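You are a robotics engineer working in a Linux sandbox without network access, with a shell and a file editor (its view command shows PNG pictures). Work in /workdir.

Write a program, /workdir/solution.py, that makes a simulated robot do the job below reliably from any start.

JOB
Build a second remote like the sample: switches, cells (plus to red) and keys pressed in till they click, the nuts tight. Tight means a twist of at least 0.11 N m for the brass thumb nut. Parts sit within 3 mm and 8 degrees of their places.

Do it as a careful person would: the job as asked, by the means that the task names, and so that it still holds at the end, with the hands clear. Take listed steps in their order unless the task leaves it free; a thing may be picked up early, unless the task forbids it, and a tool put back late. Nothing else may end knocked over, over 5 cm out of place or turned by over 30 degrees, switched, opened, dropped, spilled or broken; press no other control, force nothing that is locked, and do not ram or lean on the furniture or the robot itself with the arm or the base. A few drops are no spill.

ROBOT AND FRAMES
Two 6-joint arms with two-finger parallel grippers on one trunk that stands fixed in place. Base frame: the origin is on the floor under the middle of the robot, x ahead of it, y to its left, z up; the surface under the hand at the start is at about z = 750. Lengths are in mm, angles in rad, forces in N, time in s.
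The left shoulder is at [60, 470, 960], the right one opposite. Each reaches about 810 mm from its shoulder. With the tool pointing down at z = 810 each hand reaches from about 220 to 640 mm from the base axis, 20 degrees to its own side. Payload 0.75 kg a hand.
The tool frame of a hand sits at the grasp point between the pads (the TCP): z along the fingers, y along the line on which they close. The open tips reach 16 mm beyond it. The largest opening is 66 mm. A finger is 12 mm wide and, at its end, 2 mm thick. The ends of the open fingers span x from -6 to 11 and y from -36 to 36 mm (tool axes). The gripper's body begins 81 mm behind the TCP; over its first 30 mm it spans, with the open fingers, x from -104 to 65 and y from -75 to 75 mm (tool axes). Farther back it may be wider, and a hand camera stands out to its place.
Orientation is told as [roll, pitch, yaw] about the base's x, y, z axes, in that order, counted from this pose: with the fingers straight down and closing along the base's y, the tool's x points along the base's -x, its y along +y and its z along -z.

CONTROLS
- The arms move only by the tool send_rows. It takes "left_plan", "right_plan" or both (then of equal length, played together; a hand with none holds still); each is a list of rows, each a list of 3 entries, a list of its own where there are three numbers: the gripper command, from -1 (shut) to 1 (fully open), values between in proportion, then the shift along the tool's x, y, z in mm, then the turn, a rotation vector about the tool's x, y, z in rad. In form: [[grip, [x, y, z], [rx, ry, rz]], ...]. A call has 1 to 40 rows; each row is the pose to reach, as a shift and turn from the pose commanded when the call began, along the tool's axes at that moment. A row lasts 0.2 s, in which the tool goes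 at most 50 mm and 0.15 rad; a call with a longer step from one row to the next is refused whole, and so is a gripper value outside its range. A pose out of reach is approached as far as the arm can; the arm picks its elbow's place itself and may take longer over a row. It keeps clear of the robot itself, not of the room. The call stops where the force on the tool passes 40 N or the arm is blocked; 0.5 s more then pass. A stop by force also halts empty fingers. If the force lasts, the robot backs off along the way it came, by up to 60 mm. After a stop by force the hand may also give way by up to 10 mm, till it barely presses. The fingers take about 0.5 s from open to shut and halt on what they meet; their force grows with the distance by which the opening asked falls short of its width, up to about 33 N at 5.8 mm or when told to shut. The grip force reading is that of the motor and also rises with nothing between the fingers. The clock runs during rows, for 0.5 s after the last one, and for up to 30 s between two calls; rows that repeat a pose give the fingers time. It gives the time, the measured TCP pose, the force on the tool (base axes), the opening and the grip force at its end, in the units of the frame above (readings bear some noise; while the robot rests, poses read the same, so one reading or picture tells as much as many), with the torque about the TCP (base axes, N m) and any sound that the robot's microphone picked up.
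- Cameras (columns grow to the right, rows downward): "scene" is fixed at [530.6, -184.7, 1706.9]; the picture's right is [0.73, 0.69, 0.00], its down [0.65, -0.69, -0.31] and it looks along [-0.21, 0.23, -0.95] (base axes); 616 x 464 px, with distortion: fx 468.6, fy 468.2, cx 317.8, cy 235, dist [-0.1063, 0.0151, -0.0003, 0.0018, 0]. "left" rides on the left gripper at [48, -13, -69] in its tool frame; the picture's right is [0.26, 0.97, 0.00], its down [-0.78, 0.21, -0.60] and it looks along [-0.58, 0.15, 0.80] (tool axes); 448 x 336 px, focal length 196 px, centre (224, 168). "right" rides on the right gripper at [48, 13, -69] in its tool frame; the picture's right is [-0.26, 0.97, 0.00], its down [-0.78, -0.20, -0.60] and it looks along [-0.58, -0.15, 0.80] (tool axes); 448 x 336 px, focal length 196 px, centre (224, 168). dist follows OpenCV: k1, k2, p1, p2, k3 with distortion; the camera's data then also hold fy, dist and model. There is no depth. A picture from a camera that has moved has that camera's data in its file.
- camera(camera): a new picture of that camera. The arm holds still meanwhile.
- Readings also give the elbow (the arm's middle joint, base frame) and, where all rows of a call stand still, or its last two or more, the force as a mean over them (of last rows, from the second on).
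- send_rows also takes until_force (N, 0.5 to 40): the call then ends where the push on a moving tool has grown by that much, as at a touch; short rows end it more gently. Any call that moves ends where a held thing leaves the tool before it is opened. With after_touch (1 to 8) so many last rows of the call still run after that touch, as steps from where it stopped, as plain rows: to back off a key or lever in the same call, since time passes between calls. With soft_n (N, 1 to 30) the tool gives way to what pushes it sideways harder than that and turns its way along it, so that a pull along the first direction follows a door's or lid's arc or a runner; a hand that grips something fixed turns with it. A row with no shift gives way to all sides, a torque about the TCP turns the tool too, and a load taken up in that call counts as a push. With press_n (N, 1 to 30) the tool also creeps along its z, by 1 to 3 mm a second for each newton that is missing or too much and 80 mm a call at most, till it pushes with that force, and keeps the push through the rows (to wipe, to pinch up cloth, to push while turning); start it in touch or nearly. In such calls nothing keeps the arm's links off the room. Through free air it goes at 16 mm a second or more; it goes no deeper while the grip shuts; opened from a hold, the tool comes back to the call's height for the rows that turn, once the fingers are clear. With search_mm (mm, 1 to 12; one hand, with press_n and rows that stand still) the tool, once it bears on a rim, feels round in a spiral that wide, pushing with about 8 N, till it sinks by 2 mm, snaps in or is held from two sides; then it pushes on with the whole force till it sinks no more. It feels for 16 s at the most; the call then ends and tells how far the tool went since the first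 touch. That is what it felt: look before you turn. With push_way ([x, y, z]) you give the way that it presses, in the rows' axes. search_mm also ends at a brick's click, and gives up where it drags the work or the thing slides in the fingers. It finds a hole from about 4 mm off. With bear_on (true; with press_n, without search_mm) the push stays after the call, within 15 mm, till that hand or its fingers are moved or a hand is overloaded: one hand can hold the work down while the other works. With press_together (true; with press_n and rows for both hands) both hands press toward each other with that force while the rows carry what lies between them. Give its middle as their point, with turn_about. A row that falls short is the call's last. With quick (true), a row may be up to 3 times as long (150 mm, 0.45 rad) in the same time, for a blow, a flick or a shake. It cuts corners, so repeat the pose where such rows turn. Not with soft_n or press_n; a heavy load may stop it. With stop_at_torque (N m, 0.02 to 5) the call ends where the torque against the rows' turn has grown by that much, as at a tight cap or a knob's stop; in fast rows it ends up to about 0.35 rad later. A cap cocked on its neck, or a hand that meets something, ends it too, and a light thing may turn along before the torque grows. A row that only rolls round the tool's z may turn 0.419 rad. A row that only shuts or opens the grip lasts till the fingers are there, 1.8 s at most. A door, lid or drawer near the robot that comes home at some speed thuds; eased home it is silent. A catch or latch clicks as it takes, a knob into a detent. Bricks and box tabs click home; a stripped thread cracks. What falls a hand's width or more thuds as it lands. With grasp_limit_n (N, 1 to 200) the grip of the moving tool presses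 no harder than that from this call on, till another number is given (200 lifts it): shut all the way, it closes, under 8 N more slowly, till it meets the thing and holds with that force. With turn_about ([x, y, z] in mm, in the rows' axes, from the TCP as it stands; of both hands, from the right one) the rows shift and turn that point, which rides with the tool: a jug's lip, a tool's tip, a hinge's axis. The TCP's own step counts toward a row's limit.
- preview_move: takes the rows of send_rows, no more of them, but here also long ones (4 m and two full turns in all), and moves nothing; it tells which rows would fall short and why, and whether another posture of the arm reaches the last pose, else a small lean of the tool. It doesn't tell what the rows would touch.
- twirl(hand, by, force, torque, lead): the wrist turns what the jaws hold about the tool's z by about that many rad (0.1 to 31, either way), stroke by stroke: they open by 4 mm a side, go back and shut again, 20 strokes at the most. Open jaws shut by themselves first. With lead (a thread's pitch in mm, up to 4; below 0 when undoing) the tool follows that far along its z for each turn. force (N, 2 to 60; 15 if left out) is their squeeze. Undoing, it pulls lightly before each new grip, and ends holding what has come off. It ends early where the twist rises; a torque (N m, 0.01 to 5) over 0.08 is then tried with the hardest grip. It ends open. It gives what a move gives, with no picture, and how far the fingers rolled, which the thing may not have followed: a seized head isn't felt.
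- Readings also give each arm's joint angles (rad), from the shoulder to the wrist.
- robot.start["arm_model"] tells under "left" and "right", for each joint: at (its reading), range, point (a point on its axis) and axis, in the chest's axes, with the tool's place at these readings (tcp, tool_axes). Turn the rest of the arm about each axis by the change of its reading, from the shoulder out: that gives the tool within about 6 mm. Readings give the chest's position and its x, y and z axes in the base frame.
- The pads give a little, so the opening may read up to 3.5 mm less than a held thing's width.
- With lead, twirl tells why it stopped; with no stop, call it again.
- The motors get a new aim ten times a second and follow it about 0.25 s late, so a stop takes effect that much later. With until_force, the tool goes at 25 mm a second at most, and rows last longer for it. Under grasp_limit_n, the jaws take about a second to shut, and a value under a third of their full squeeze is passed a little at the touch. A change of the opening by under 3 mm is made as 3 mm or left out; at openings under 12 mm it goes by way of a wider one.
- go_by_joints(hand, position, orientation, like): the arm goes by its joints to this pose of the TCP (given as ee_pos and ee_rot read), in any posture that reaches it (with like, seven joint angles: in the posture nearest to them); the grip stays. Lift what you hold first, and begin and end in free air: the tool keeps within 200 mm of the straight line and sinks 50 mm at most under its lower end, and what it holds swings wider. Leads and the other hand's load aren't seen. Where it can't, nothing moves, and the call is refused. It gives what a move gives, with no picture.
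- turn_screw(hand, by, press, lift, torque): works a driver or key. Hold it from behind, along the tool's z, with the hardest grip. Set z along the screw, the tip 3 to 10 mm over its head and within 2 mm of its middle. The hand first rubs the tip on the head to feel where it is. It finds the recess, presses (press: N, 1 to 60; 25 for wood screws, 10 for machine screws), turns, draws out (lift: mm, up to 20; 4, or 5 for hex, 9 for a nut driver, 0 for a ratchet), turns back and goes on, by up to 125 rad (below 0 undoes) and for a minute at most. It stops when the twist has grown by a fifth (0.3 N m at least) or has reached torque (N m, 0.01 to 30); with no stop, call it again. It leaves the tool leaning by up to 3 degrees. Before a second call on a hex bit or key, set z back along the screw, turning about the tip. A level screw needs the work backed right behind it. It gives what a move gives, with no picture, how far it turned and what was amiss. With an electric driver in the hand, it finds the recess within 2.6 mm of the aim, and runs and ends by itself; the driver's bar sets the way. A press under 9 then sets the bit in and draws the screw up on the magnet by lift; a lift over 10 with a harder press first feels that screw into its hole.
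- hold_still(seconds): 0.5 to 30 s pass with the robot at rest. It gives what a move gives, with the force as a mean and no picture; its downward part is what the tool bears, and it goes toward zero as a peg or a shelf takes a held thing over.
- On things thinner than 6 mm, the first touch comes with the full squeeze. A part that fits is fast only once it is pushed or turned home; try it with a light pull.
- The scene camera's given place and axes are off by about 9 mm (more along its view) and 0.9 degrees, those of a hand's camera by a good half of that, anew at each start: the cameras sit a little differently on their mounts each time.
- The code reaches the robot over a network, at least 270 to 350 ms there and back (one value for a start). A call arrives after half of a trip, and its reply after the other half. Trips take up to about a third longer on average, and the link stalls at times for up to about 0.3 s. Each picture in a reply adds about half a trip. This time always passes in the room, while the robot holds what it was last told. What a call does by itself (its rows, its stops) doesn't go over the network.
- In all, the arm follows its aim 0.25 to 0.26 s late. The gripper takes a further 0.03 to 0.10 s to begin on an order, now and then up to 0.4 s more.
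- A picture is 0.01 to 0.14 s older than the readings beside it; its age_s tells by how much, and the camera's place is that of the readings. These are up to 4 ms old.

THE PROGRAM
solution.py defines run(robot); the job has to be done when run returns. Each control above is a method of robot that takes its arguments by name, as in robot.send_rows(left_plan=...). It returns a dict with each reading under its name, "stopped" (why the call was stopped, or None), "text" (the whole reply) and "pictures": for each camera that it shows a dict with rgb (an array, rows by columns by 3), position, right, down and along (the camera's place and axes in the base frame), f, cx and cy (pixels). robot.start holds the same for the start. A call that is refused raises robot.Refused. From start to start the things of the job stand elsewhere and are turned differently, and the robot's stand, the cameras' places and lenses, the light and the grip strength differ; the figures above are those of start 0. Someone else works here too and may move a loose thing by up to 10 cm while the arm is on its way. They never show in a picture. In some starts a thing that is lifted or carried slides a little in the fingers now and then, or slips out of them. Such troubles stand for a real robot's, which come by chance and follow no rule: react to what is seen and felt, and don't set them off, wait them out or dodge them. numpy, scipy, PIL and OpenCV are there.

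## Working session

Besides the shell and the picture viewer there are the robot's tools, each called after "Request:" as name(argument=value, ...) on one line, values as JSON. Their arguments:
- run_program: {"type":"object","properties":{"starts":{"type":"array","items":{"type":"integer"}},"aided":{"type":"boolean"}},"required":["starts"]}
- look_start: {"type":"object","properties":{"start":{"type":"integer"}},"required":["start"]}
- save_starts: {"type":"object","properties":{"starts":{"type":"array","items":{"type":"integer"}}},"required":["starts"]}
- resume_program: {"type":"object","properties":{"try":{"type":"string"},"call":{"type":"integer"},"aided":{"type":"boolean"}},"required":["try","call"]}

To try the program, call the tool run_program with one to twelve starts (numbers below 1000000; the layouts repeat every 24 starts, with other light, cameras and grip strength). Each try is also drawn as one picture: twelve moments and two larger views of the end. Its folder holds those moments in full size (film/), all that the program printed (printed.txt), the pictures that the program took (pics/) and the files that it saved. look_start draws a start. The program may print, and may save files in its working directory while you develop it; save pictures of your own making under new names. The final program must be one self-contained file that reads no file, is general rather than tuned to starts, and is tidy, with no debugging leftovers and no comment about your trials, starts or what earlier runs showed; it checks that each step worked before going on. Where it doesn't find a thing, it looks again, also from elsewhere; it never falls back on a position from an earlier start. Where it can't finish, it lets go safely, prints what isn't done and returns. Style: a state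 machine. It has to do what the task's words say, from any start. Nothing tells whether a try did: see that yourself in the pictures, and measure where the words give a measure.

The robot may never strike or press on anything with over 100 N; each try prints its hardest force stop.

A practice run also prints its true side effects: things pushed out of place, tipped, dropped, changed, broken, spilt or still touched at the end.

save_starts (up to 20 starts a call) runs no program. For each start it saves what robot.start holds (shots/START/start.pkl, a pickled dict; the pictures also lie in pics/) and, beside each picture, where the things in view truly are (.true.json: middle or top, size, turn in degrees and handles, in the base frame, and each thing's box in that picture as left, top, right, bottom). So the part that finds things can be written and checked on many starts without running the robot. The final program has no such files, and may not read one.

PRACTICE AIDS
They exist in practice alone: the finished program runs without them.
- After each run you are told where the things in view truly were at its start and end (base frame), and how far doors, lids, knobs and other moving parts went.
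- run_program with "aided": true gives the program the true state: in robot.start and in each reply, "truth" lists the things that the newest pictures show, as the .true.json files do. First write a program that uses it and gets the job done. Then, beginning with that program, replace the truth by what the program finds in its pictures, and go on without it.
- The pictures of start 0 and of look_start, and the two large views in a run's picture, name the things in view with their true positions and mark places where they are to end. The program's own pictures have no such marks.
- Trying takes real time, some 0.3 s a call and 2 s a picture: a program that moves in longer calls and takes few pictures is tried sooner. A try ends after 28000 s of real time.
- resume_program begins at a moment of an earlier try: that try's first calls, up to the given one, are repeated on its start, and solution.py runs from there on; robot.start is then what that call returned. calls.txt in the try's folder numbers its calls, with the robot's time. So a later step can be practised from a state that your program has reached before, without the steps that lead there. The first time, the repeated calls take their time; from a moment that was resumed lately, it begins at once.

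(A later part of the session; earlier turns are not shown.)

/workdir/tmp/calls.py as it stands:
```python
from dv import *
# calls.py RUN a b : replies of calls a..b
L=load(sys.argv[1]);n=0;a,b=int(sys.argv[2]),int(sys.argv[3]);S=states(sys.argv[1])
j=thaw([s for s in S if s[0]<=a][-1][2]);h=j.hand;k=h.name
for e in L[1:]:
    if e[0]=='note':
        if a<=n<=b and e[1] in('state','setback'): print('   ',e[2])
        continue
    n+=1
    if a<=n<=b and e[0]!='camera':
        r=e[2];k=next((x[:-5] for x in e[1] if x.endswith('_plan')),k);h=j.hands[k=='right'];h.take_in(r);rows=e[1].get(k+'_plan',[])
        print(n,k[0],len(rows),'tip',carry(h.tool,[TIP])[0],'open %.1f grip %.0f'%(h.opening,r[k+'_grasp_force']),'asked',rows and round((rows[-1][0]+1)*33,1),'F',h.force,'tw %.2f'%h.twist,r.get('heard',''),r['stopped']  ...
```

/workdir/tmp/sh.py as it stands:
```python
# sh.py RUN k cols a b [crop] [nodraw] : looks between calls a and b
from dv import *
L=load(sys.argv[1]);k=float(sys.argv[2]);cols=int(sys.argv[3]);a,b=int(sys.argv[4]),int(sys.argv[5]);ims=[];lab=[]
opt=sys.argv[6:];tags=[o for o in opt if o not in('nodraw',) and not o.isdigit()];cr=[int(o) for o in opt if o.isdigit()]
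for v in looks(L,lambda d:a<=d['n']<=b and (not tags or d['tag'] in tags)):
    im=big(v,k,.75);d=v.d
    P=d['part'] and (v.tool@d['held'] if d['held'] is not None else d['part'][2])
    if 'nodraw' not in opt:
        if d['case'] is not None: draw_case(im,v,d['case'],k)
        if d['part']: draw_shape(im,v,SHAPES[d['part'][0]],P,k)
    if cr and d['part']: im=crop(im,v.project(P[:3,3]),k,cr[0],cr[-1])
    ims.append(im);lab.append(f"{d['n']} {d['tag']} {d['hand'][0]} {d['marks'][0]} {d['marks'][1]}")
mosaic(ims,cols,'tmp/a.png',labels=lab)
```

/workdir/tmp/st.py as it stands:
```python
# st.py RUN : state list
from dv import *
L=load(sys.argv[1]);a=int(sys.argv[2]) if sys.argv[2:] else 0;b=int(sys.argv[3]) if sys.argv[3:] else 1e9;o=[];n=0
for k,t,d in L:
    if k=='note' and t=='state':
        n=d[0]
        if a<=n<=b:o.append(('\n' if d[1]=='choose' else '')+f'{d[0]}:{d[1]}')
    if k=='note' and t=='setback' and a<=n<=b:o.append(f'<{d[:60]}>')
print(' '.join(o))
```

```bash
cd /workdir && python3 tmp/calls.py 028_start302 735 752 | cut -c1-130; python3 tmp/calls.py 028_start303 114 131| cut -c1-130;  python3 tmp/calls.py 028_start303 858 876| cut -c1-130
```

```text
    (735, 'take')
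736 r 7 tip [ -35.67 -374.54   28.35] open 24.6 grip 0 asked 25.0 F [ 1.1  1.9 -1.9] tw 0.02  
738 r 35 tip [ -31.24 -374.83   17.14] open 24.6 grip 1 asked 25.0 F [1.8 1.6 9.3] tw -0.09  
739 r 10 tip [ -31.34 -374.77   17.18] open 24.5 grip 0 asked 25.0 F [ 2.3  2.2 10.1] tw -0.06  
740 r 10 tip [ -31.45 -374.68   17.34] open 24.5 grip 0 asked 25.0 F [ 3.9  3.6 10.2] tw -0.03  
741 r 10 tip [ -31.71 -374.51   17.2 ] open 24.4 grip 0 asked 25.0 F [ 4.7  3.8 11. ] tw -0.04  
742 r 10 tip [ -31.99 -374.48   17.2 ] open 24.4 grip 0 asked 25.0 F [ 4.   3.8 10.2] tw -0.08  
743 r 10 tip [ -32.51 -374.13   17.45] open 24.3 grip 0 asked 25.0 F [3.9 1.4 9.9] tw -0.10  
744 r 10 tip [ -33.33 -374.47   17.63] open 24.3 grip 0 asked 25.0 F [ 4.2  3.  10.3] tw -0.08  
745 r 9 tip [ -33.84 -374.08   17.5 ] open 24.2 grip 0 asked 25.0 F [ 5.9  3.  11.3] tw -0.09  
746 r 9 tip [ -34.29 -373.77   17.47] open 24.2 grip 0 asked 25.0 F [ 3.8 -0.1 13.2] tw -0.09  
747 r 9 tip [ -34.85 -373.65   17.54] open 24.0 grip 0 asked 25.0 F [ 5.1  2.7 15.3] tw -0.07  
748 r 9 tip [ -35.31 -373.51   17.52] open 24.0 grip 0 asked 25.0 F [ 4.1  1.9 17.3] tw -0.10  
749 r 9 tip [ -35.55 -373.03   17.61] open 23.9 grip 0 asked 25.0 F [ 3.8  1.  19.6] tw -0.13  
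750 r 9 tip [ -35.85 -372.6    17.69] open 23.9 grip 0 asked 25.0 F [ 3.8  0.5 23.8] tw -0.11  
751 r 9 tip [ -36.1  -372.2    17.76] open 23.6 grip 0 asked 25.0 F [ 3.7 -1.8 26.8] tw -0.11  
    take: the fingers do not get down round the part
    (751, 'recover')
752 r 1 tip [ -36.51 -371.99   17.86] open 23.8 grip 0 asked 25.0 F [ 2.87 -2.21 24.63] tw -0.07  
    (114, 'take')
115 l 18 tip [-112.88   32.83   18.4 ] open 36.4 grip 0 asked 37.0 F [ 0.  -0.5 -0.1] tw 0.02  
117 l 35 tip [-115.22   37.42   20.94] open 36.0 grip 0 asked 37.0 F [-3.2 -2.8 10.8] tw -0.01  
118 l 26 tip [-115.15   37.88   20.89] open 36.0 grip 0 asked 37.0 F [-4.1 -0.2 11.4] tw -0.06  
119 l 26 tip [-114.85   38.09   20.99] open 35.6 grip 0 asked 37.0 F [-3.6 -0.8 11.2] tw -0.05  
120 l 26 tip [-114.87   38.31   20.91] open 35.6 grip 0 asked 37.0 F [-4.2 -0.6 10.7] tw -0.08  
121 l 26 tip [-114.8    38.5    20.82] open 35.6 grip 0 asked 37.0 F [-4.2 -0.7 10.6] tw -0.05  
122 l 26 tip [-114.81   38.62   20.74] open 35.2 grip 0 asked 37.0 F [-4.6 -1.3 10.7] tw -0.06  
123 l 26 tip [-114.91   38.82   20.84] open 35.2 grip 0 asked 37.0 F [-3.4 -0.8 10.6] tw -0.04  
124 l 26 tip [-114.64   39.13   20.35] open 36.0 grip 0 asked 37.0 F [-2.2 -2.2  9.2] tw -0.02  
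125 l 26 tip [-111.85   43.76   14.89] open 36.4 grip 0 asked 37.0 F [-1.   0.6  1.8] tw 0.03  
126 l 26 tip [-111.86   43.96   14.59] open 36.4 grip 0 asked 37.0 F [-0.4  0.1  1.6] tw -0.00  
127 l 26 tip [-111.76   44.07   14.5 ] open 36.4 grip 0 asked 37.0 F [-0.2 -0.3  2.1] tw -0.03  
128 l 26 tip [-111.67   44.27   14.2 ] open 36.4 grip 0 asked 37.0 F [-0.6 -0.1  3.7] tw -0.03  
129 l 26 tip [-111.67   44.37   14.2 ] open 36.0 grip 0 asked 37.0 F [0.2 0.3 3.8] tw 0.01  
130 l 26 tip [-111.58   44.47   14.1 ] open 36.0 grip 0 asked 37.0 F [-1.1  0.3  4.1] tw -0.00  
    take: the fingers do not get down round the part
    (130, 'recover')
131 l 1 tip [-111.47   44.58   14.1 ] open 36.0 grip 0 asked 37.0 F [-0.54  0.33  4.69] tw 0.02  
858 r 40 tip [  12.37 -559.85  320.49] open 66.0 grip 0 asked 66.0 F [5.4 0.1 1.8] tw 0.02  
859 r 4 tip [   6.84 -569.21  327.38] open 66.0 grip 0 asked 66.0 F [ 1.8 -0.4  2. ] tw -0.01  
860 l 27 tip [ -78.97 -208.74   30.7 ] open 58.8 grip 0 asked 59.0 F [-1.1  1.3  0.4] tw -0.02  
862 l 35 tip [ -70.84 -217.17   37.85] open 58.8 grip 0 asked 59.0 F [ 1.9 -1.8  1. ] tw 0.00  
863 l 29 tip [ -70.65 -217.44   38.05] open 58.8 grip 0 asked 59.0 F [ 1.6 -1.   1.3] tw 0.01  
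864 l 29 tip [ -70.79 -217.3    37.7 ] open 58.4 grip 0 asked 59.0 F [ 0.1 -1.2  5.5] tw 0.08  
865 l 29 tip [ -71.34 -217.43   37.71] open 58.0 grip 0 asked 59.0 F [0.9 0.7 5.4] tw 0.03  
866 l 29 tip [ -71.17 -217.67   38.04] open 58.4 grip 0 asked 59.0 F [-0.5  3.6  4.4] tw 0.02  
867 l 29 tip [ -71.33 -218.25   38.14] open 58.4 grip 0 asked 59.0 F [-2.2  5.2  5.4] tw 0.03  
868 l 29 tip [ -70.99 -218.71   38.42] open 58.8 grip 0 asked 59.0 F [-3.   4.7  5.4] tw 0.03  
869 l 29 tip [ -70.23 -219.95   38.4 ] open 58.4 grip 0 asked 59.0 F [-2.3  4.7  6.2] tw 0.02  
870 l 29 tip [ -70.65 -221.09   38.53] open 58.4 grip 0 asked 59.0 F [-2.3  4.4  6.3] tw 0.06  
871 l 29 tip [ -69.91 -221.22   38.6 ] open 58.4 grip 0 asked 59.0 F [-1.1  4.4  6.7] tw 0.07  
872 l 29 tip [ -69.82 -222.54   38.35] open 58.4 grip 0 asked 59.0 F [-2.   5.7  8.7] tw 0.08  
873 l 29 tip [ -69.53 -223.95   38.48] open 58.4 grip 0 asked 59.0 F [-2.9  6.5  8.3] tw 0.08  
874 l 29 tip [ -69.22 -224.41   38.46] open 58.4 grip 0 asked 59.0 F [-2.9  5.5 10. ] tw 0.09  
875 l 29 tip [ -69.05 -226.05   38.59] open 58.0 grip 0 asked 59.0 F [-1.9  7.4 10.5] tw 0.14  
    take: the fingers do not get down round the part
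    (875, 'recover')
876 l 1 tip [ -68.95 -226.23   38.58] open 58.0 grip 0 asked 59.0 F [-1.63  5.73 10.75] tw 0.11  
```

```bash
cd /workdir && python3 tmp/st.py 028_start303 660 760; python3 tmp/sh.py 028_start303 1.3 3 684 735 take bring aim check_plate inspect
```

```text
662:release 665:confirm 665:poke 674:record 
674:choose 675:inspect 679:take 688:bring 690:aim 698:insert 700:release 703:confirm 703:check_plate <check_plate: the plate does not lie on its posts> 707:recover 707:inspect 715:take 723:bring 725:aim 730:insert 732:release 735:confirm 735:check_plate 739:record 
739:choose 739:inspect 743:take 750:put_down 757:inspect
```

View /workdir/tmp/a.png

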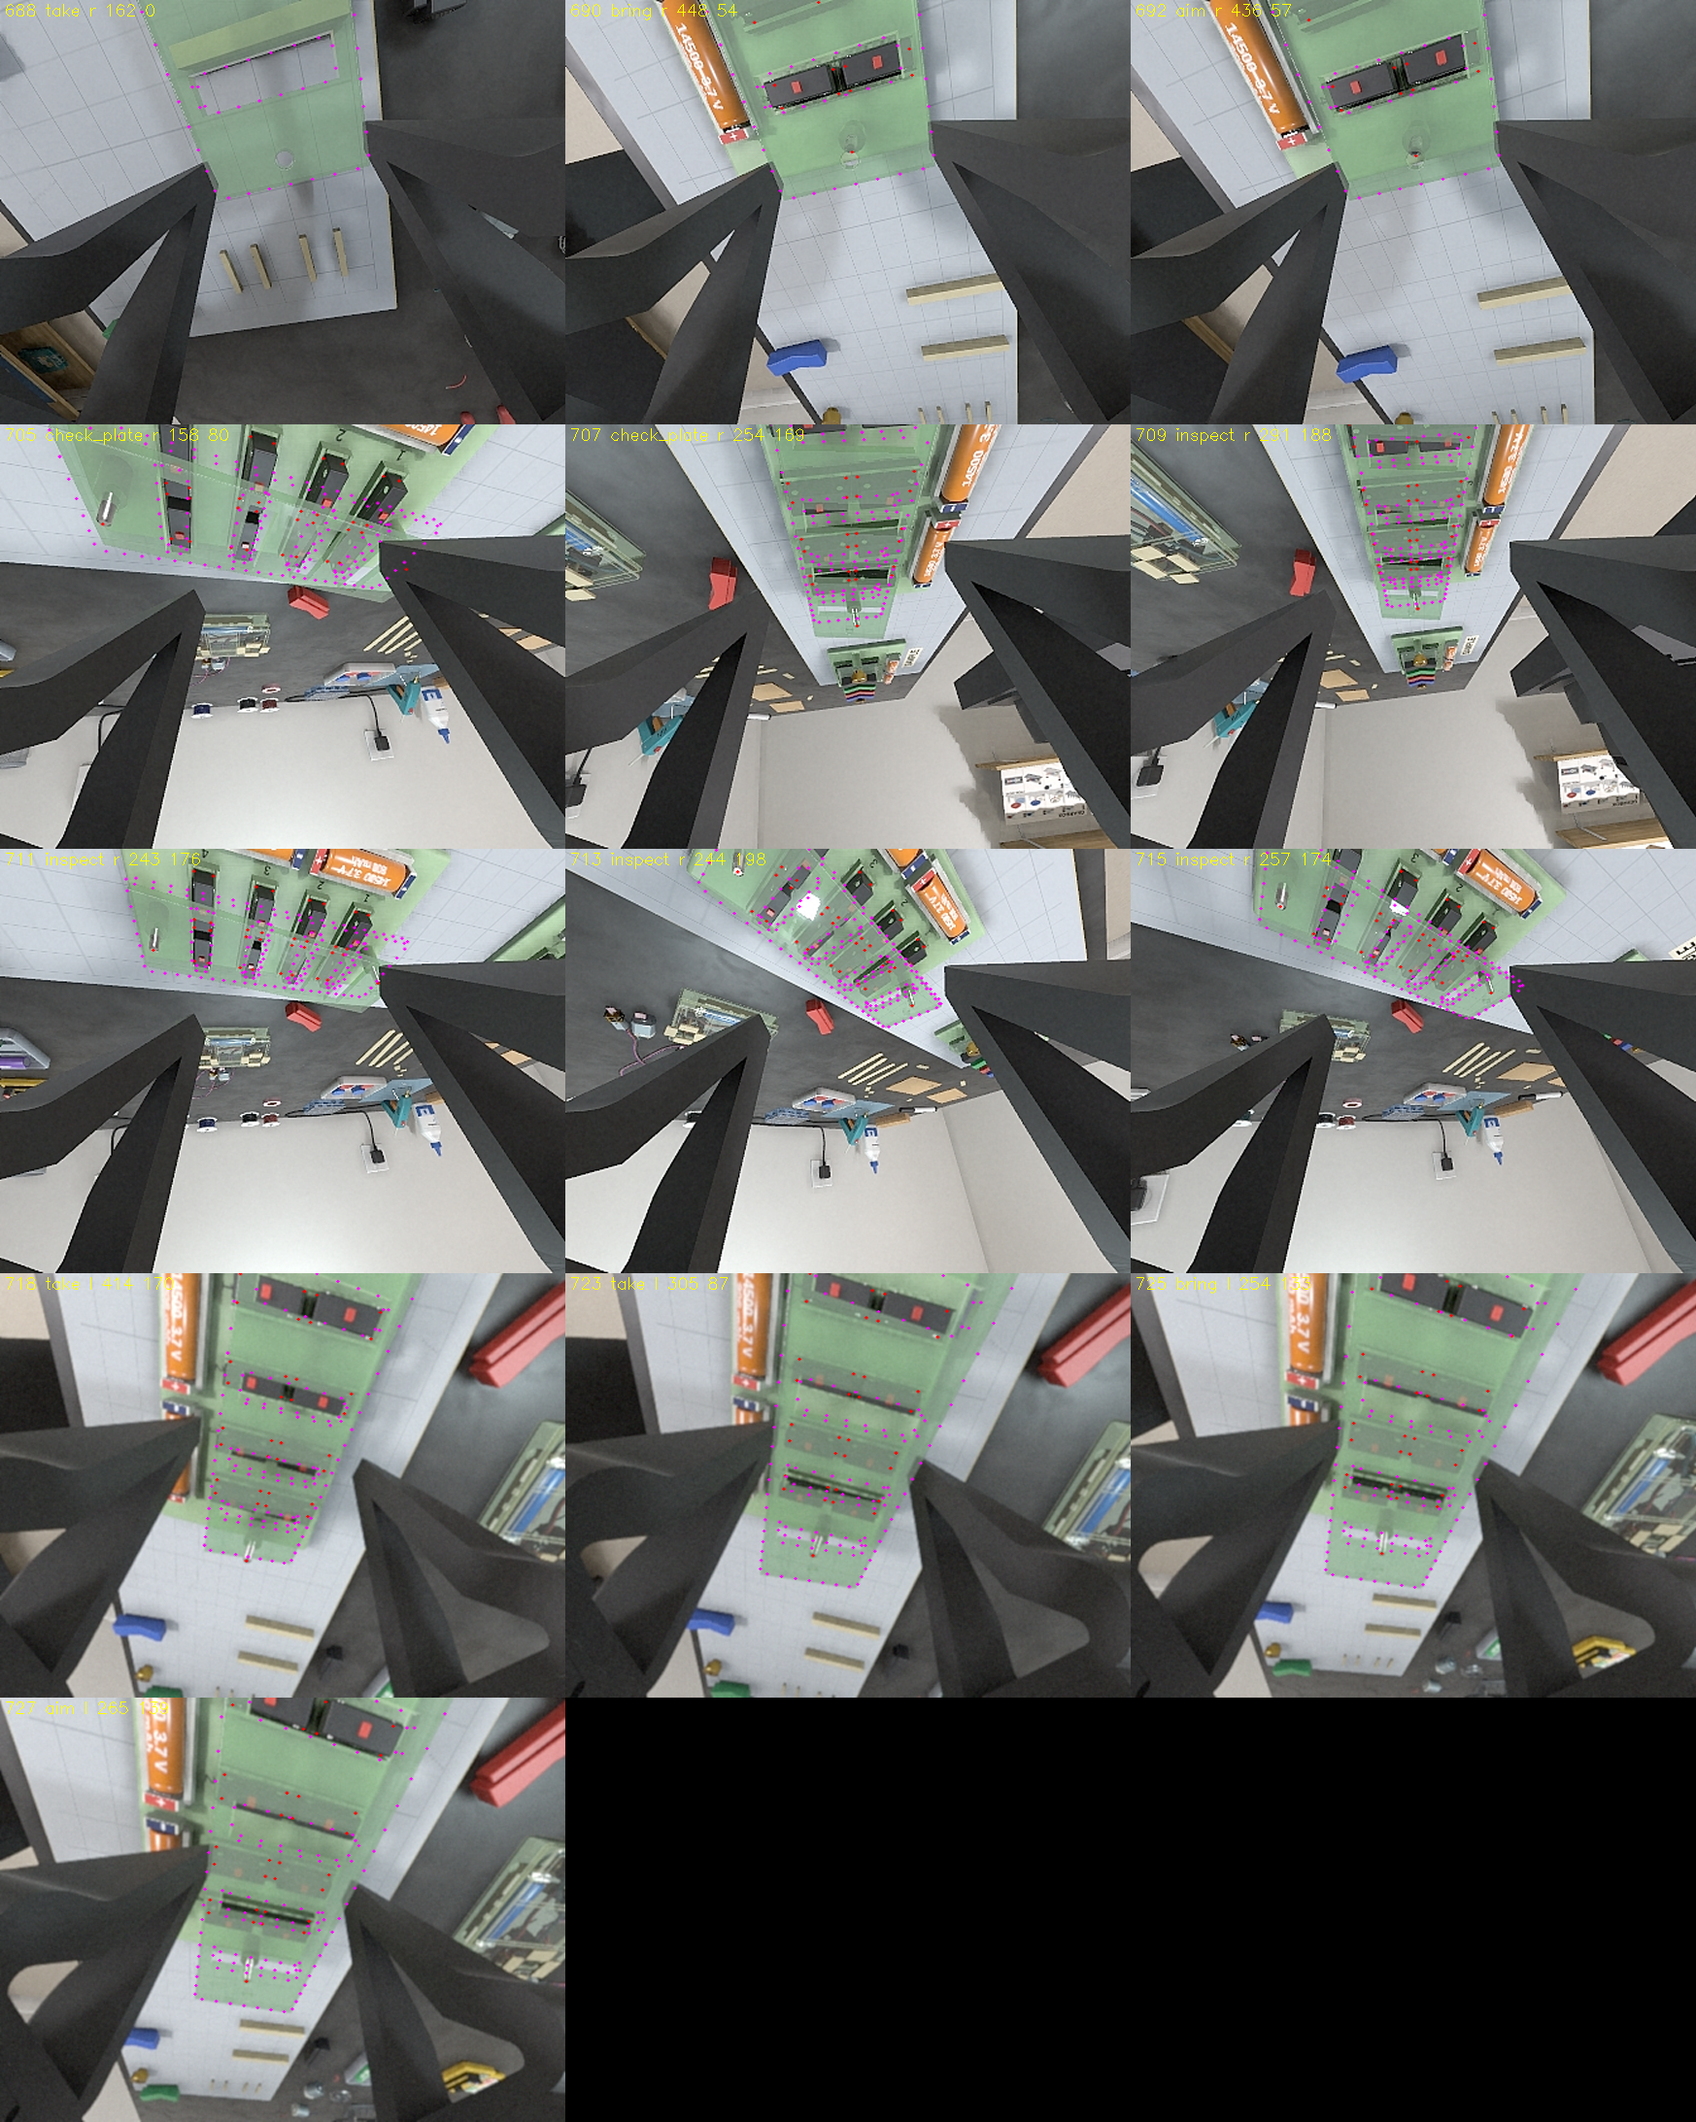

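```bash
cd /workdir && python3 tmp/st.py 028_start307 500 960 | cut -c1-600; python3 tmp/calls.py 028_start307 526 547 | cut -c1-130; python3 tmp/calls.py 028_start307 624 643 | cut -c1-130
```

```text
501:confirm 501:record 
501:choose 503:inspect 508:take 515:bring 517:aim 519:tilt_in 529:release 533:confirm 533:poke <poke: the cell does not click in> 546:recover 548:inspect 552:take 560:bring 562:aim 564:tilt_in 569:release 572:confirm 572:poke 582:record 
582:choose 583:inspect 588:take 597:put_down 604:inspect 609:take 619:bring 621:aim 623:tilt_in 628:release 631:confirm 631:poke <poke: the cell does not click in> 642:recover 644:inspect 648:take 656:bring 658:aim 660:tilt_in 666:release 669:confirm 669:poke 680:record 
680:choose 681:inspect 685:take 695:bring 697:aim 700:insert 703:aim 707:insert 710:aim 715:insert 718:aim 725:insert 728:aim 731:insert 733:release 736:confirm 736:check_plate 740:record 
740:choose 740:inspect 744:take 750:put_down 757:inspect 761:take 771:bring 773:aim 781:insert 783:press 783:release 786:confirm 786:record 
786:choose 787:inspect 791:take 800:bring 802:aim 806:insert 808:press 809:release 812:confirm 812:record 
812:choose 812:inspect 818:take 824:bring 827:aim 835:insert 837:press 841:release 844:confirm 844:poke <poke: the key does not click in> 857:recover 860:inspect 864:take 874:bring 876:aim 881:insert 883:press 885:release 888:confirm 888:record 
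888:choose 889:inspect 893:take 899:bring 901:aim 907:insert 909:press 909:release 912:confirm 912:record 
912:choose 912:inspect 916:take <take: the fingers missed the part> 924:recover 926:survey 
941:choose 943:inspect 947:take 953:bring 955:aim
526 r 5 tip [-32.59 -32.38  25.92] open 12.5 grip 29 asked 0.0 F [-2.6 -6.1 -1.3] tw 0.00  
527 r 4 tip [-31.91 -30.78  27.82] open 12.5 grip 29 asked 0.0 F [3.1 5.5 0.4] tw -0.00  
528 r 16 tip [-30.01 -17.86  24.61] open 12.5 grip 29 asked 0.0 F [4.48 8.26 1.56] tw -0.00  
529 r 5 tip [-29.35 -16.73  22.9 ] open 12.5 grip 29 asked 0.0 F [-2.42 -5.38  5.82] tw 0.01  
    (529, 'release')
530 r 1 tip [-28.04 -13.97  27.12] open 12.5 grip 29 asked 0.0 F [-2.8 -6.8 -0.7] tw -0.01  
531 r 4 tip [-28.71 -16.65  23.87] open 12.5 grip 29 asked 0.0 F [ 4.6   8.28 -0.68] tw -0.02  
532 r 2 tip [-28.85 -17.06  23.57] open 18.6 grip 0 asked 18.5 F [ 4.39  8.5  -0.61] tw 0.00  
533 r 8 tip [-29.66 -19.23  41.89] open 18.6 grip 0 asked 18.5 F [-3.1 -5.1 -0.2] tw -0.00  
    (533, 'confirm')
    (533, 'poke')
535 r 21 tip [-29.94 -20.73  35.5 ] open 12.5 grip 0 asked 13.0 F [-0.1  0.7 -0.7] tw 0.00  
537 r 5 tip [-30.87 -20.45  32.28] open 12.5 grip 0 asked 13.0 F [-1.9 -4.3  1.8] tw -0.01  
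538 r 4 tip [-30.66 -20.    32.99] open 12.5 grip 0 asked 13.0 F [-2.9 -5.4 -0.6] tw 0.02  
539 r 4 tip [-31.16 -19.72  32.69] open 12.5 grip 0 asked 13.0 F [-0.1  0.2  2.3] tw 0.02  
540 r 4 tip [-30.96 -19.06  32.41] open 12.2 grip 0 asked 13.0 F [ 0.5 -0.3  4.6] tw 0.01  
541 r 7 tip [-30.46 -18.22  32.37] open 11.9 grip 0 asked 13.0 F [-3.24 -7.18 13.22] tw -0.05  
542 r 2 tip [-30.56 -18.32  32.37] open 12.5 grip 0 asked 13.0 F [-0.1 -0.1 14.4] tw -0.00  
543 r 2 tip [-30.74 -18.58  32.3 ] open 12.8 grip 1 asked 13.0 F [ 2.9  3.5 18.9] tw 0.00  
544 r 2 tip [-31.46 -19.21  32.06] open 13.3 grip 2 asked 13.0 F [ 7.1 10.3 24.2] tw -0.06  
545 r 1 tip [-31.33 -19.22  32.23] open 12.8 grip 0 asked 13.0 F [1.2 2.6 3.7] tw -0.00  
546 r 8 tip [-31.58 -19.52  53.5 ] open 12.5 grip 0 asked 13.0 F [-0.5 -1.3 -0.8] tw 0.03  
    poke: the cell does not click in
    (546, 'recover')
547 r 1 tip [-31.68 -19.42  53.7 ] open 12.5 grip 0 asked 13.0 F [-1.9 -4.3 -0.8] tw 0.02  
624 l 4 tip [-32.73 -19.01  31.96] open 12.5 grip 29 asked 0.0 F [ 2.  -2.7 -0.8] tw 0.02  
625 l 4 tip [-33.6  -15.86  32.32] open 12.5 grip 29 asked 0.0 F [ 0.1  1.  -0.7] tw 0.00  
626 l 6 tip [-31.75 -19.06  28.18] open 12.5 grip 29 asked 0.0 F [ 3.4 -3.2 -1.1] tw -0.01  
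627 l 4 tip [-32.59 -16.76  26.88] open 12.5 grip 29 asked 0.0 F [ 2.2 -3.  -1.5] tw -0.02  
628 l 16 tip [-32.64  -5.45  23.15] open 12.5 grip 29 asked 0.0 F [-4.44  6.65  3.41] tw -0.04  
    (628, 'release')
629 l 1 tip [-32.73  -5.69  23.15] open 12.5 grip 29 asked 0.0 F [ 1.  -2.  -0.4] tw 0.02  
630 l 2 tip [-32.84  -5.73  23.26] open 18.6 grip 0 asked 18.5 F [ 0.32 -0.81 -0.86] tw -0.01  
631 l 8 tip [-32.52  -5.58  46.83] open 18.6 grip 0 asked 18.5 F [ 0.3 -0.2 -0.4] tw -0.01  
    (631, 'confirm')
    (631, 'poke')
633 l 20 tip [-34.47  -2.39  39.14] open 12.5 grip 0 asked 13.0 F [-2.3  3.9 -2.1] tw -0.02  
635 l 6 tip [-34.1   -2.94  32.14] open 12.8 grip 0 asked 13.0 F [-1.2  1.6  0.8] tw 0.00  
636 l 4 tip [-33.9   -3.04  32.14] open 12.5 grip 0 asked 13.0 F [-1.5  0.9  0.8] tw 0.02  
637 l 7 tip [-33.53  -3.28  31.02] open 12.2 grip 0 asked 13.0 F [-1.62  1.81 13.24] tw -0.04  
638 l 2 tip [-33.47  -3.08  30.89] open 12.5 grip 0 asked 13.0 F [ 3.9 -4.2 15.6] tw 0.03  
639 l 2 tip [-33.65  -2.92  30.89] open 12.8 grip 1 asked 13.0 F [ 2.8 -5.7 19.5] tw 0.01  
640 l 2 tip [-33.61  -2.89  30.78] open 13.0 grip 1 asked 13.0 F [ 4.  -6.6 23.1] tw 0.08  
641 l 1 tip [-33.61  -2.9   31.18] open 12.5 grip 0 asked 13.0 F [-1.3  1.6  2.6] tw 0.01  
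642 l 8 tip [-33.6   -2.31  53.08] open 12.5 grip 0 asked 13.0 F [ 1.3 -2.1  0.3] tw -0.00  
    poke: the cell does not click in
    (642, 'recover')
643 l 1 tip [-33.24  -3.13  52.95] open 12.5 grip 0 asked 13.0 F [ 2.4 -3.1 -0.6] tw 0.04  
```

```bash
cd /workdir && python3 tmp/sh.py 028_start307 1.6 4 520 690 aim poke inspect 430 330
```

```text
(no output)
```

View /workdir/tmp/a.png

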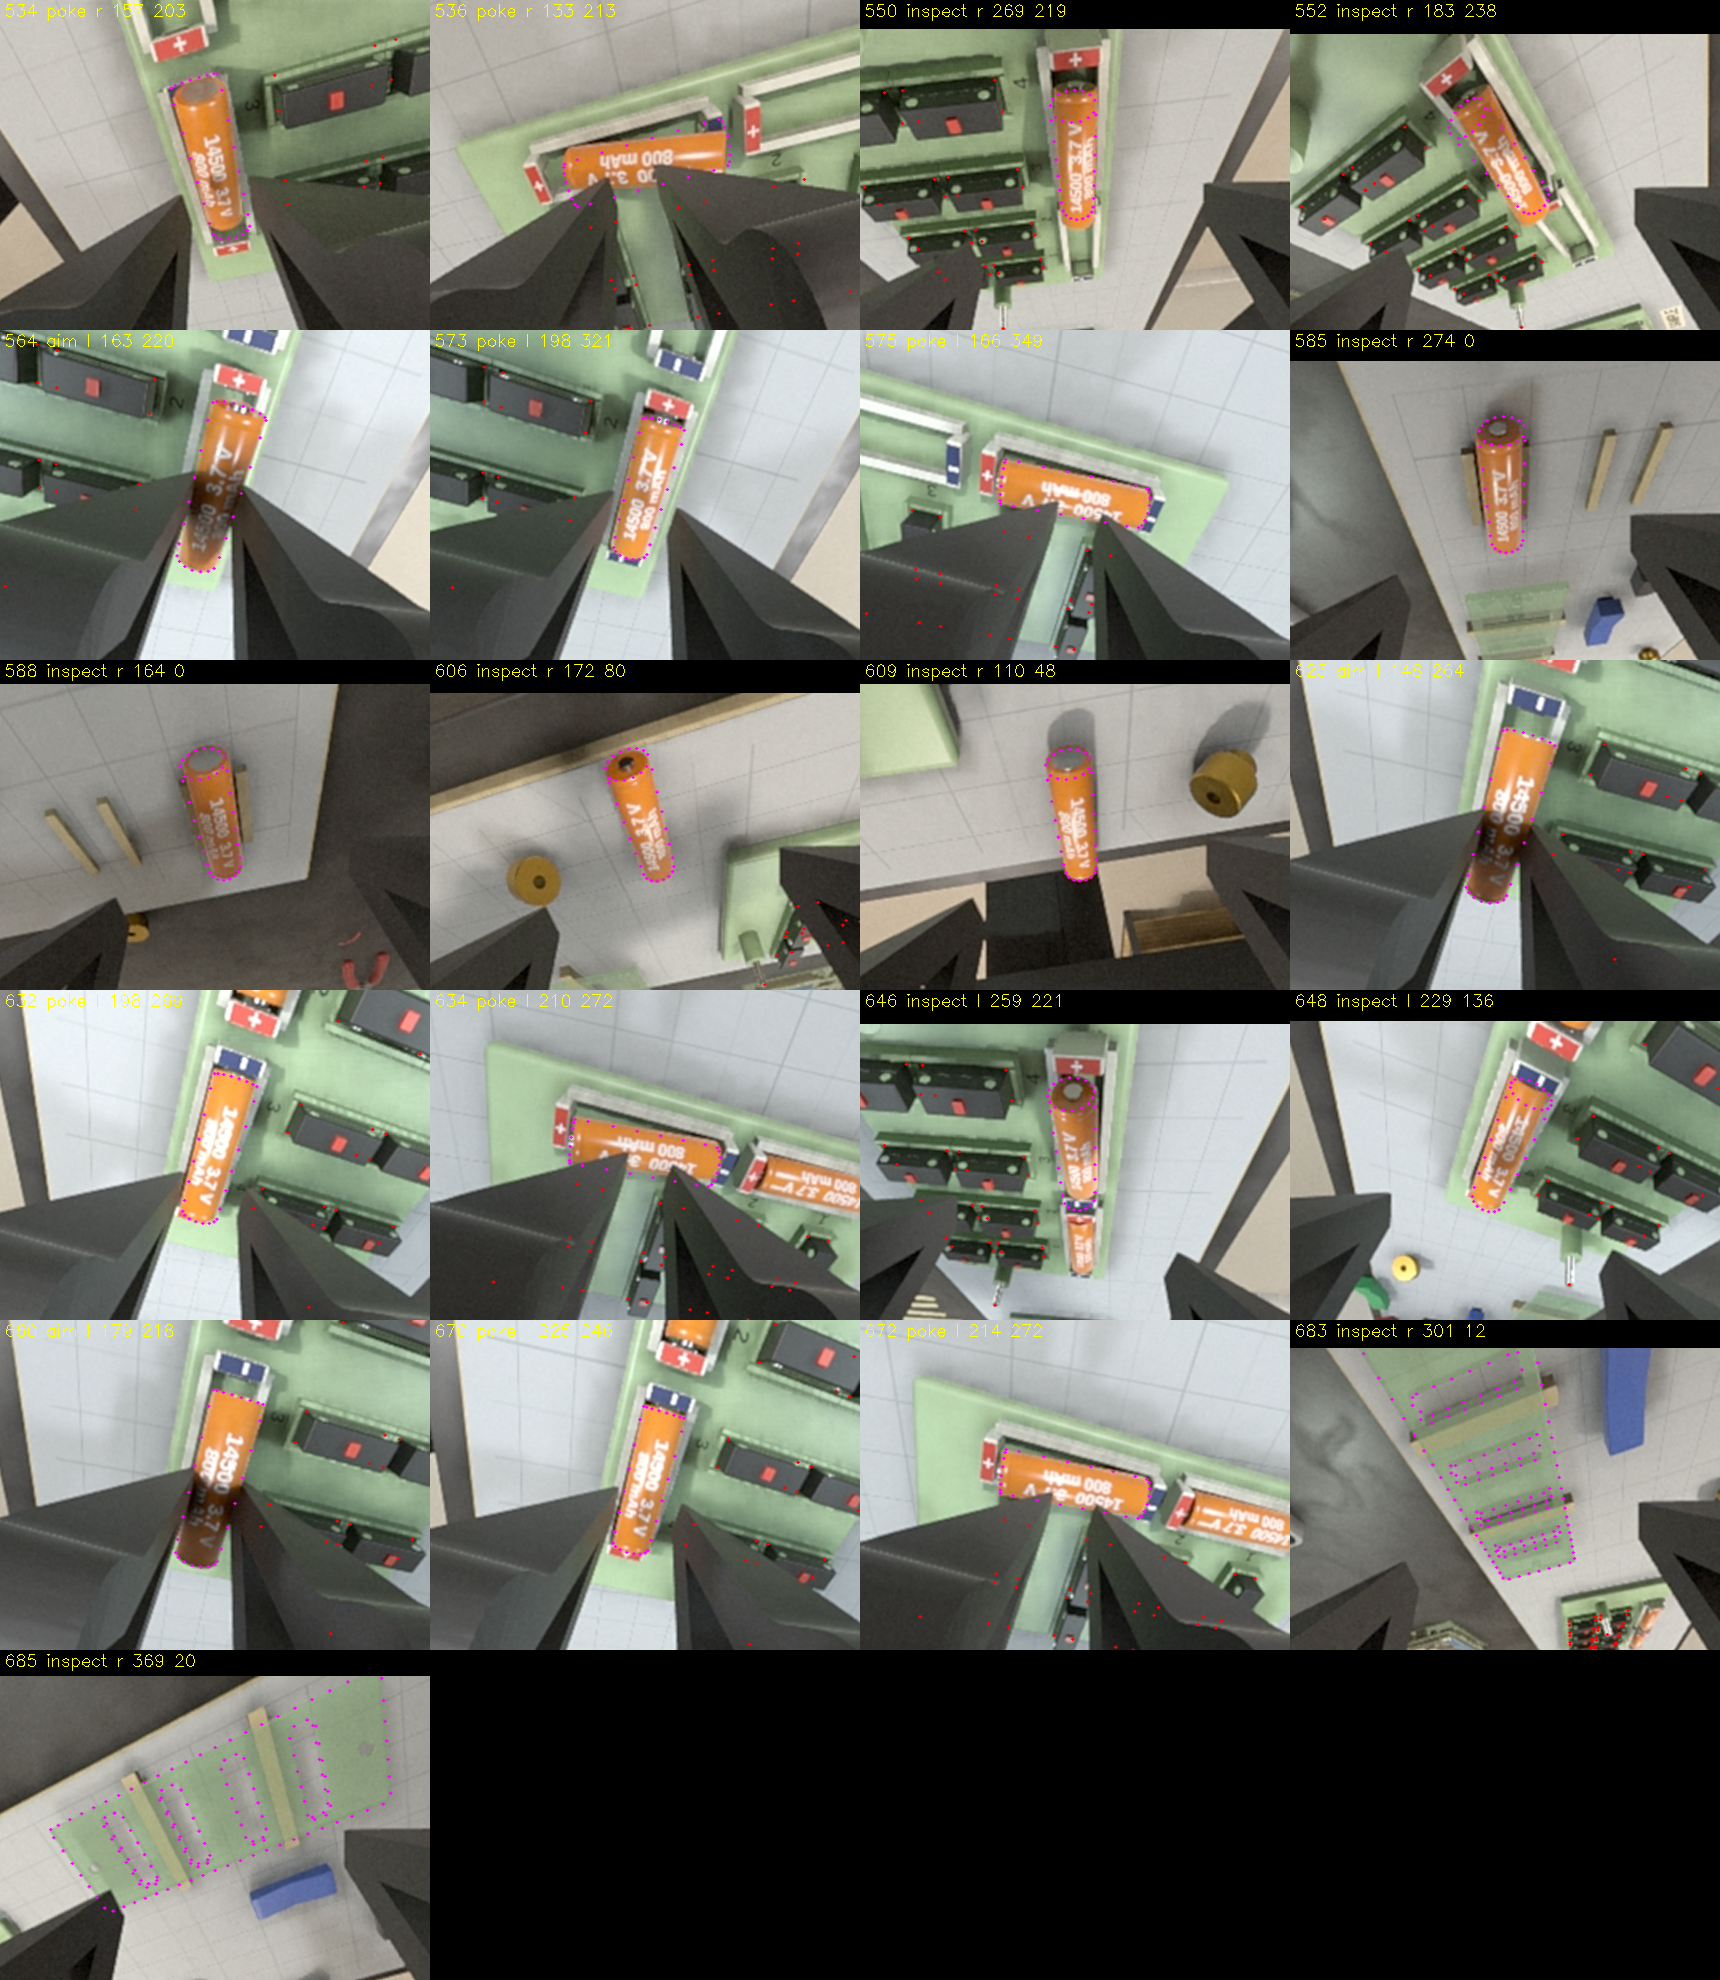

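```bash
cd /workdir && python3 tmp/st.py 028_start307 1185 1400 | cut -c1-700; python3 tmp/calls.py 028_start307 916 925 | cut -c1-130; python3 tmp/calls.py 028_start307 1190 1200 | cut -c1-130;  python3 tmp/calls.py 028_start307 1300 1310 | cut -c1-130
```

```text
1187:record 
1187:choose 1188:inspect 1192:take <take: the fingers missed the part> 1199:recover 1201:survey 
1216:choose 1217:inspect 1221:take 1231:bring 1234:aim 1241:insert 1244:aim 1249:insert 1252:aim 1257:insert 1260:aim 1265:insert 1268:aim 1270:insert 1273:aim 1276:insert 1279:aim 1285:insert <insert: the nut does not go in> 1288:recover 1290:set_aside 1290:put_down 1297:inspect 1301:take <take: the fingers missed the part> 1309:recover 1311:survey 
1325:choose 1325:inspect 1329:take 1335:put_down 1342:inspect 1346:take 1353:bring 1355:aim 1357:insert 1360:aim 1365:insert 1368:aim 1373:insert 1376:aim 1382:insert 1384:release 1387:grip_nut 1393:turn_nut 1399:swing_back
    (916, 'take')
917 r 13 tip [ -72.59 -151.     26.75] open 29.0 grip 0 asked 28.5 F [ 0.7  1.6 -0.7] tw -0.01  
919 r 5 tip [ -73.28 -151.91   16.33] open 29.0 grip 0 asked 28.5 F [-1.7 -2.4  0.9] tw 0.02  
920 r 4 tip [ -71.97 -150.8    15.59] open 29.0 grip 0 asked 28.5 F [ 0.3 -0.5 -0.6] tw 0.00  
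921 r 6 tip [ -72.52 -152.      7.36] open 29.0 grip 0 asked 28.5 F [-0.2 -0.4 -0.3] tw 0.00  
922 r 4 tip [ -72.74 -150.03    9.09] open 29.0 grip 0 asked 28.5 F [-0.5  0.  -1.2] tw 0.00  
923 r 3 tip [ -71.64 -147.15   14.02] open 9.9 grip 29 asked 0.0 F [-1.68 -0.67  5.66] tw -0.01  
924 r 2 tip [ -71.34 -147.35   14.02] open 28.7 grip 0 asked 28.5 F [-0.36  0.58  1.76] tw -0.02  
    take: the fingers missed the part
    (924, 'recover')
925 r 1 tip [ -71.48 -147.56   14.13] open 28.7 grip 0 asked 28.5 F [-1.4 -2.4 -1.7] tw 0.01  
1191 l 17 tip [ -76.98 -146.68   45.15] open 66.1 grip 0 asked 66.0 F [-0.1  0.8 -1.1] tw -0.01  
    (1192, 'take')
1193 l 19 tip [ -71.58 -152.81   32.67] open 29.0 grip 0 asked 28.5 F [-1.9  4.1 -1.5] tw 0.02  
1195 l 6 tip [ -72.09 -154.38   17.39] open 29.0 grip 0 asked 28.5 F [-2.2  5.2 -1. ] tw -0.02  
1196 l 6 tip [ -72.26 -153.14    6.  ] open 29.0 grip 0 asked 28.5 F [ 1.5 -3.9 -1. ] tw 0.04  
1197 l 4 tip [ -71.93 -154.25   10.05] open 29.0 grip 0 asked 28.5 F [ 0.1  0.1 -1. ] tw 0.03  
1198 l 3 tip [ -73.67 -156.54   15.9 ] open 8.4 grip 29 asked 0.0 F [-2.51  2.71  3.63] tw -0.03  
1199 l 2 tip [ -71.8  -156.44   15.88] open 28.4 grip 0 asked 28.5 F [ 1.23 -3.19  0.05] tw -0.03  
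    take: the fingers missed the part
    (1199, 'recover')
1200 l 1 tip [ -72.16 -156.16   15.81] open 28.4 grip 0 asked 28.5 F [ 0.7 -0.9 -0.1] tw -0.01  
1300 l 11 tip [ 64.75 156.14  43.28] open 65.5 grip 0 asked 66.0 F [ 0.3  0.1 -1.1] tw -0.04  
    (1301, 'take')
1302 l 23 tip [ 59.34 152.66  30.02] open 28.7 grip 0 asked 28.5 F [ 0.1 -0.1 -0.3] tw -0.00  
1304 l 7 tip [ 58.95 154.58  15.68] open 28.7 grip 0 asked 28.5 F [-1.9  0.1  0. ] tw -0.01  
1305 l 4 tip [ 59.56 152.71  15.84] open 28.7 grip 0 asked 28.5 F [-0.8 -0.5 -1.4] tw 0.00  
1306 l 6 tip [ 60.55 152.64   9.41] open 28.7 grip 0 asked 28.5 F [ 0.9 -0.6  0.2] tw -0.02  
1307 l 4 tip [ 58.89 152.71   8.79] open 28.7 grip 0 asked 28.5 F [-1.1  0.7 -0.8] tw 0.03  
1308 l 3 tip [ 58.95 152.51   8.97] open 13.6 grip 28 asked 0.0 F [-0.1   0.07 -0.13] tw 0.01  
1309 l 2 tip [ 59.03 152.47   9.09] open 28.7 grip 0 asked 28.5 F [ 0.52 -0.81 -0.67] tw -0.02  
    take: the fingers missed the part
    (1309, 'recover')
1310 l 1 tip [ 59.03 152.47   9.19] open 28.7 grip 0 asked 28.5 F [ 0.6 -1.2 -1. ] tw -0.02  
```

```bash
cd /workdir && python3 tmp/sh.py 028_start307 1.6 5 1186 1345 aim take inspect bring put_down 340 280
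```

```text
(no output)
```

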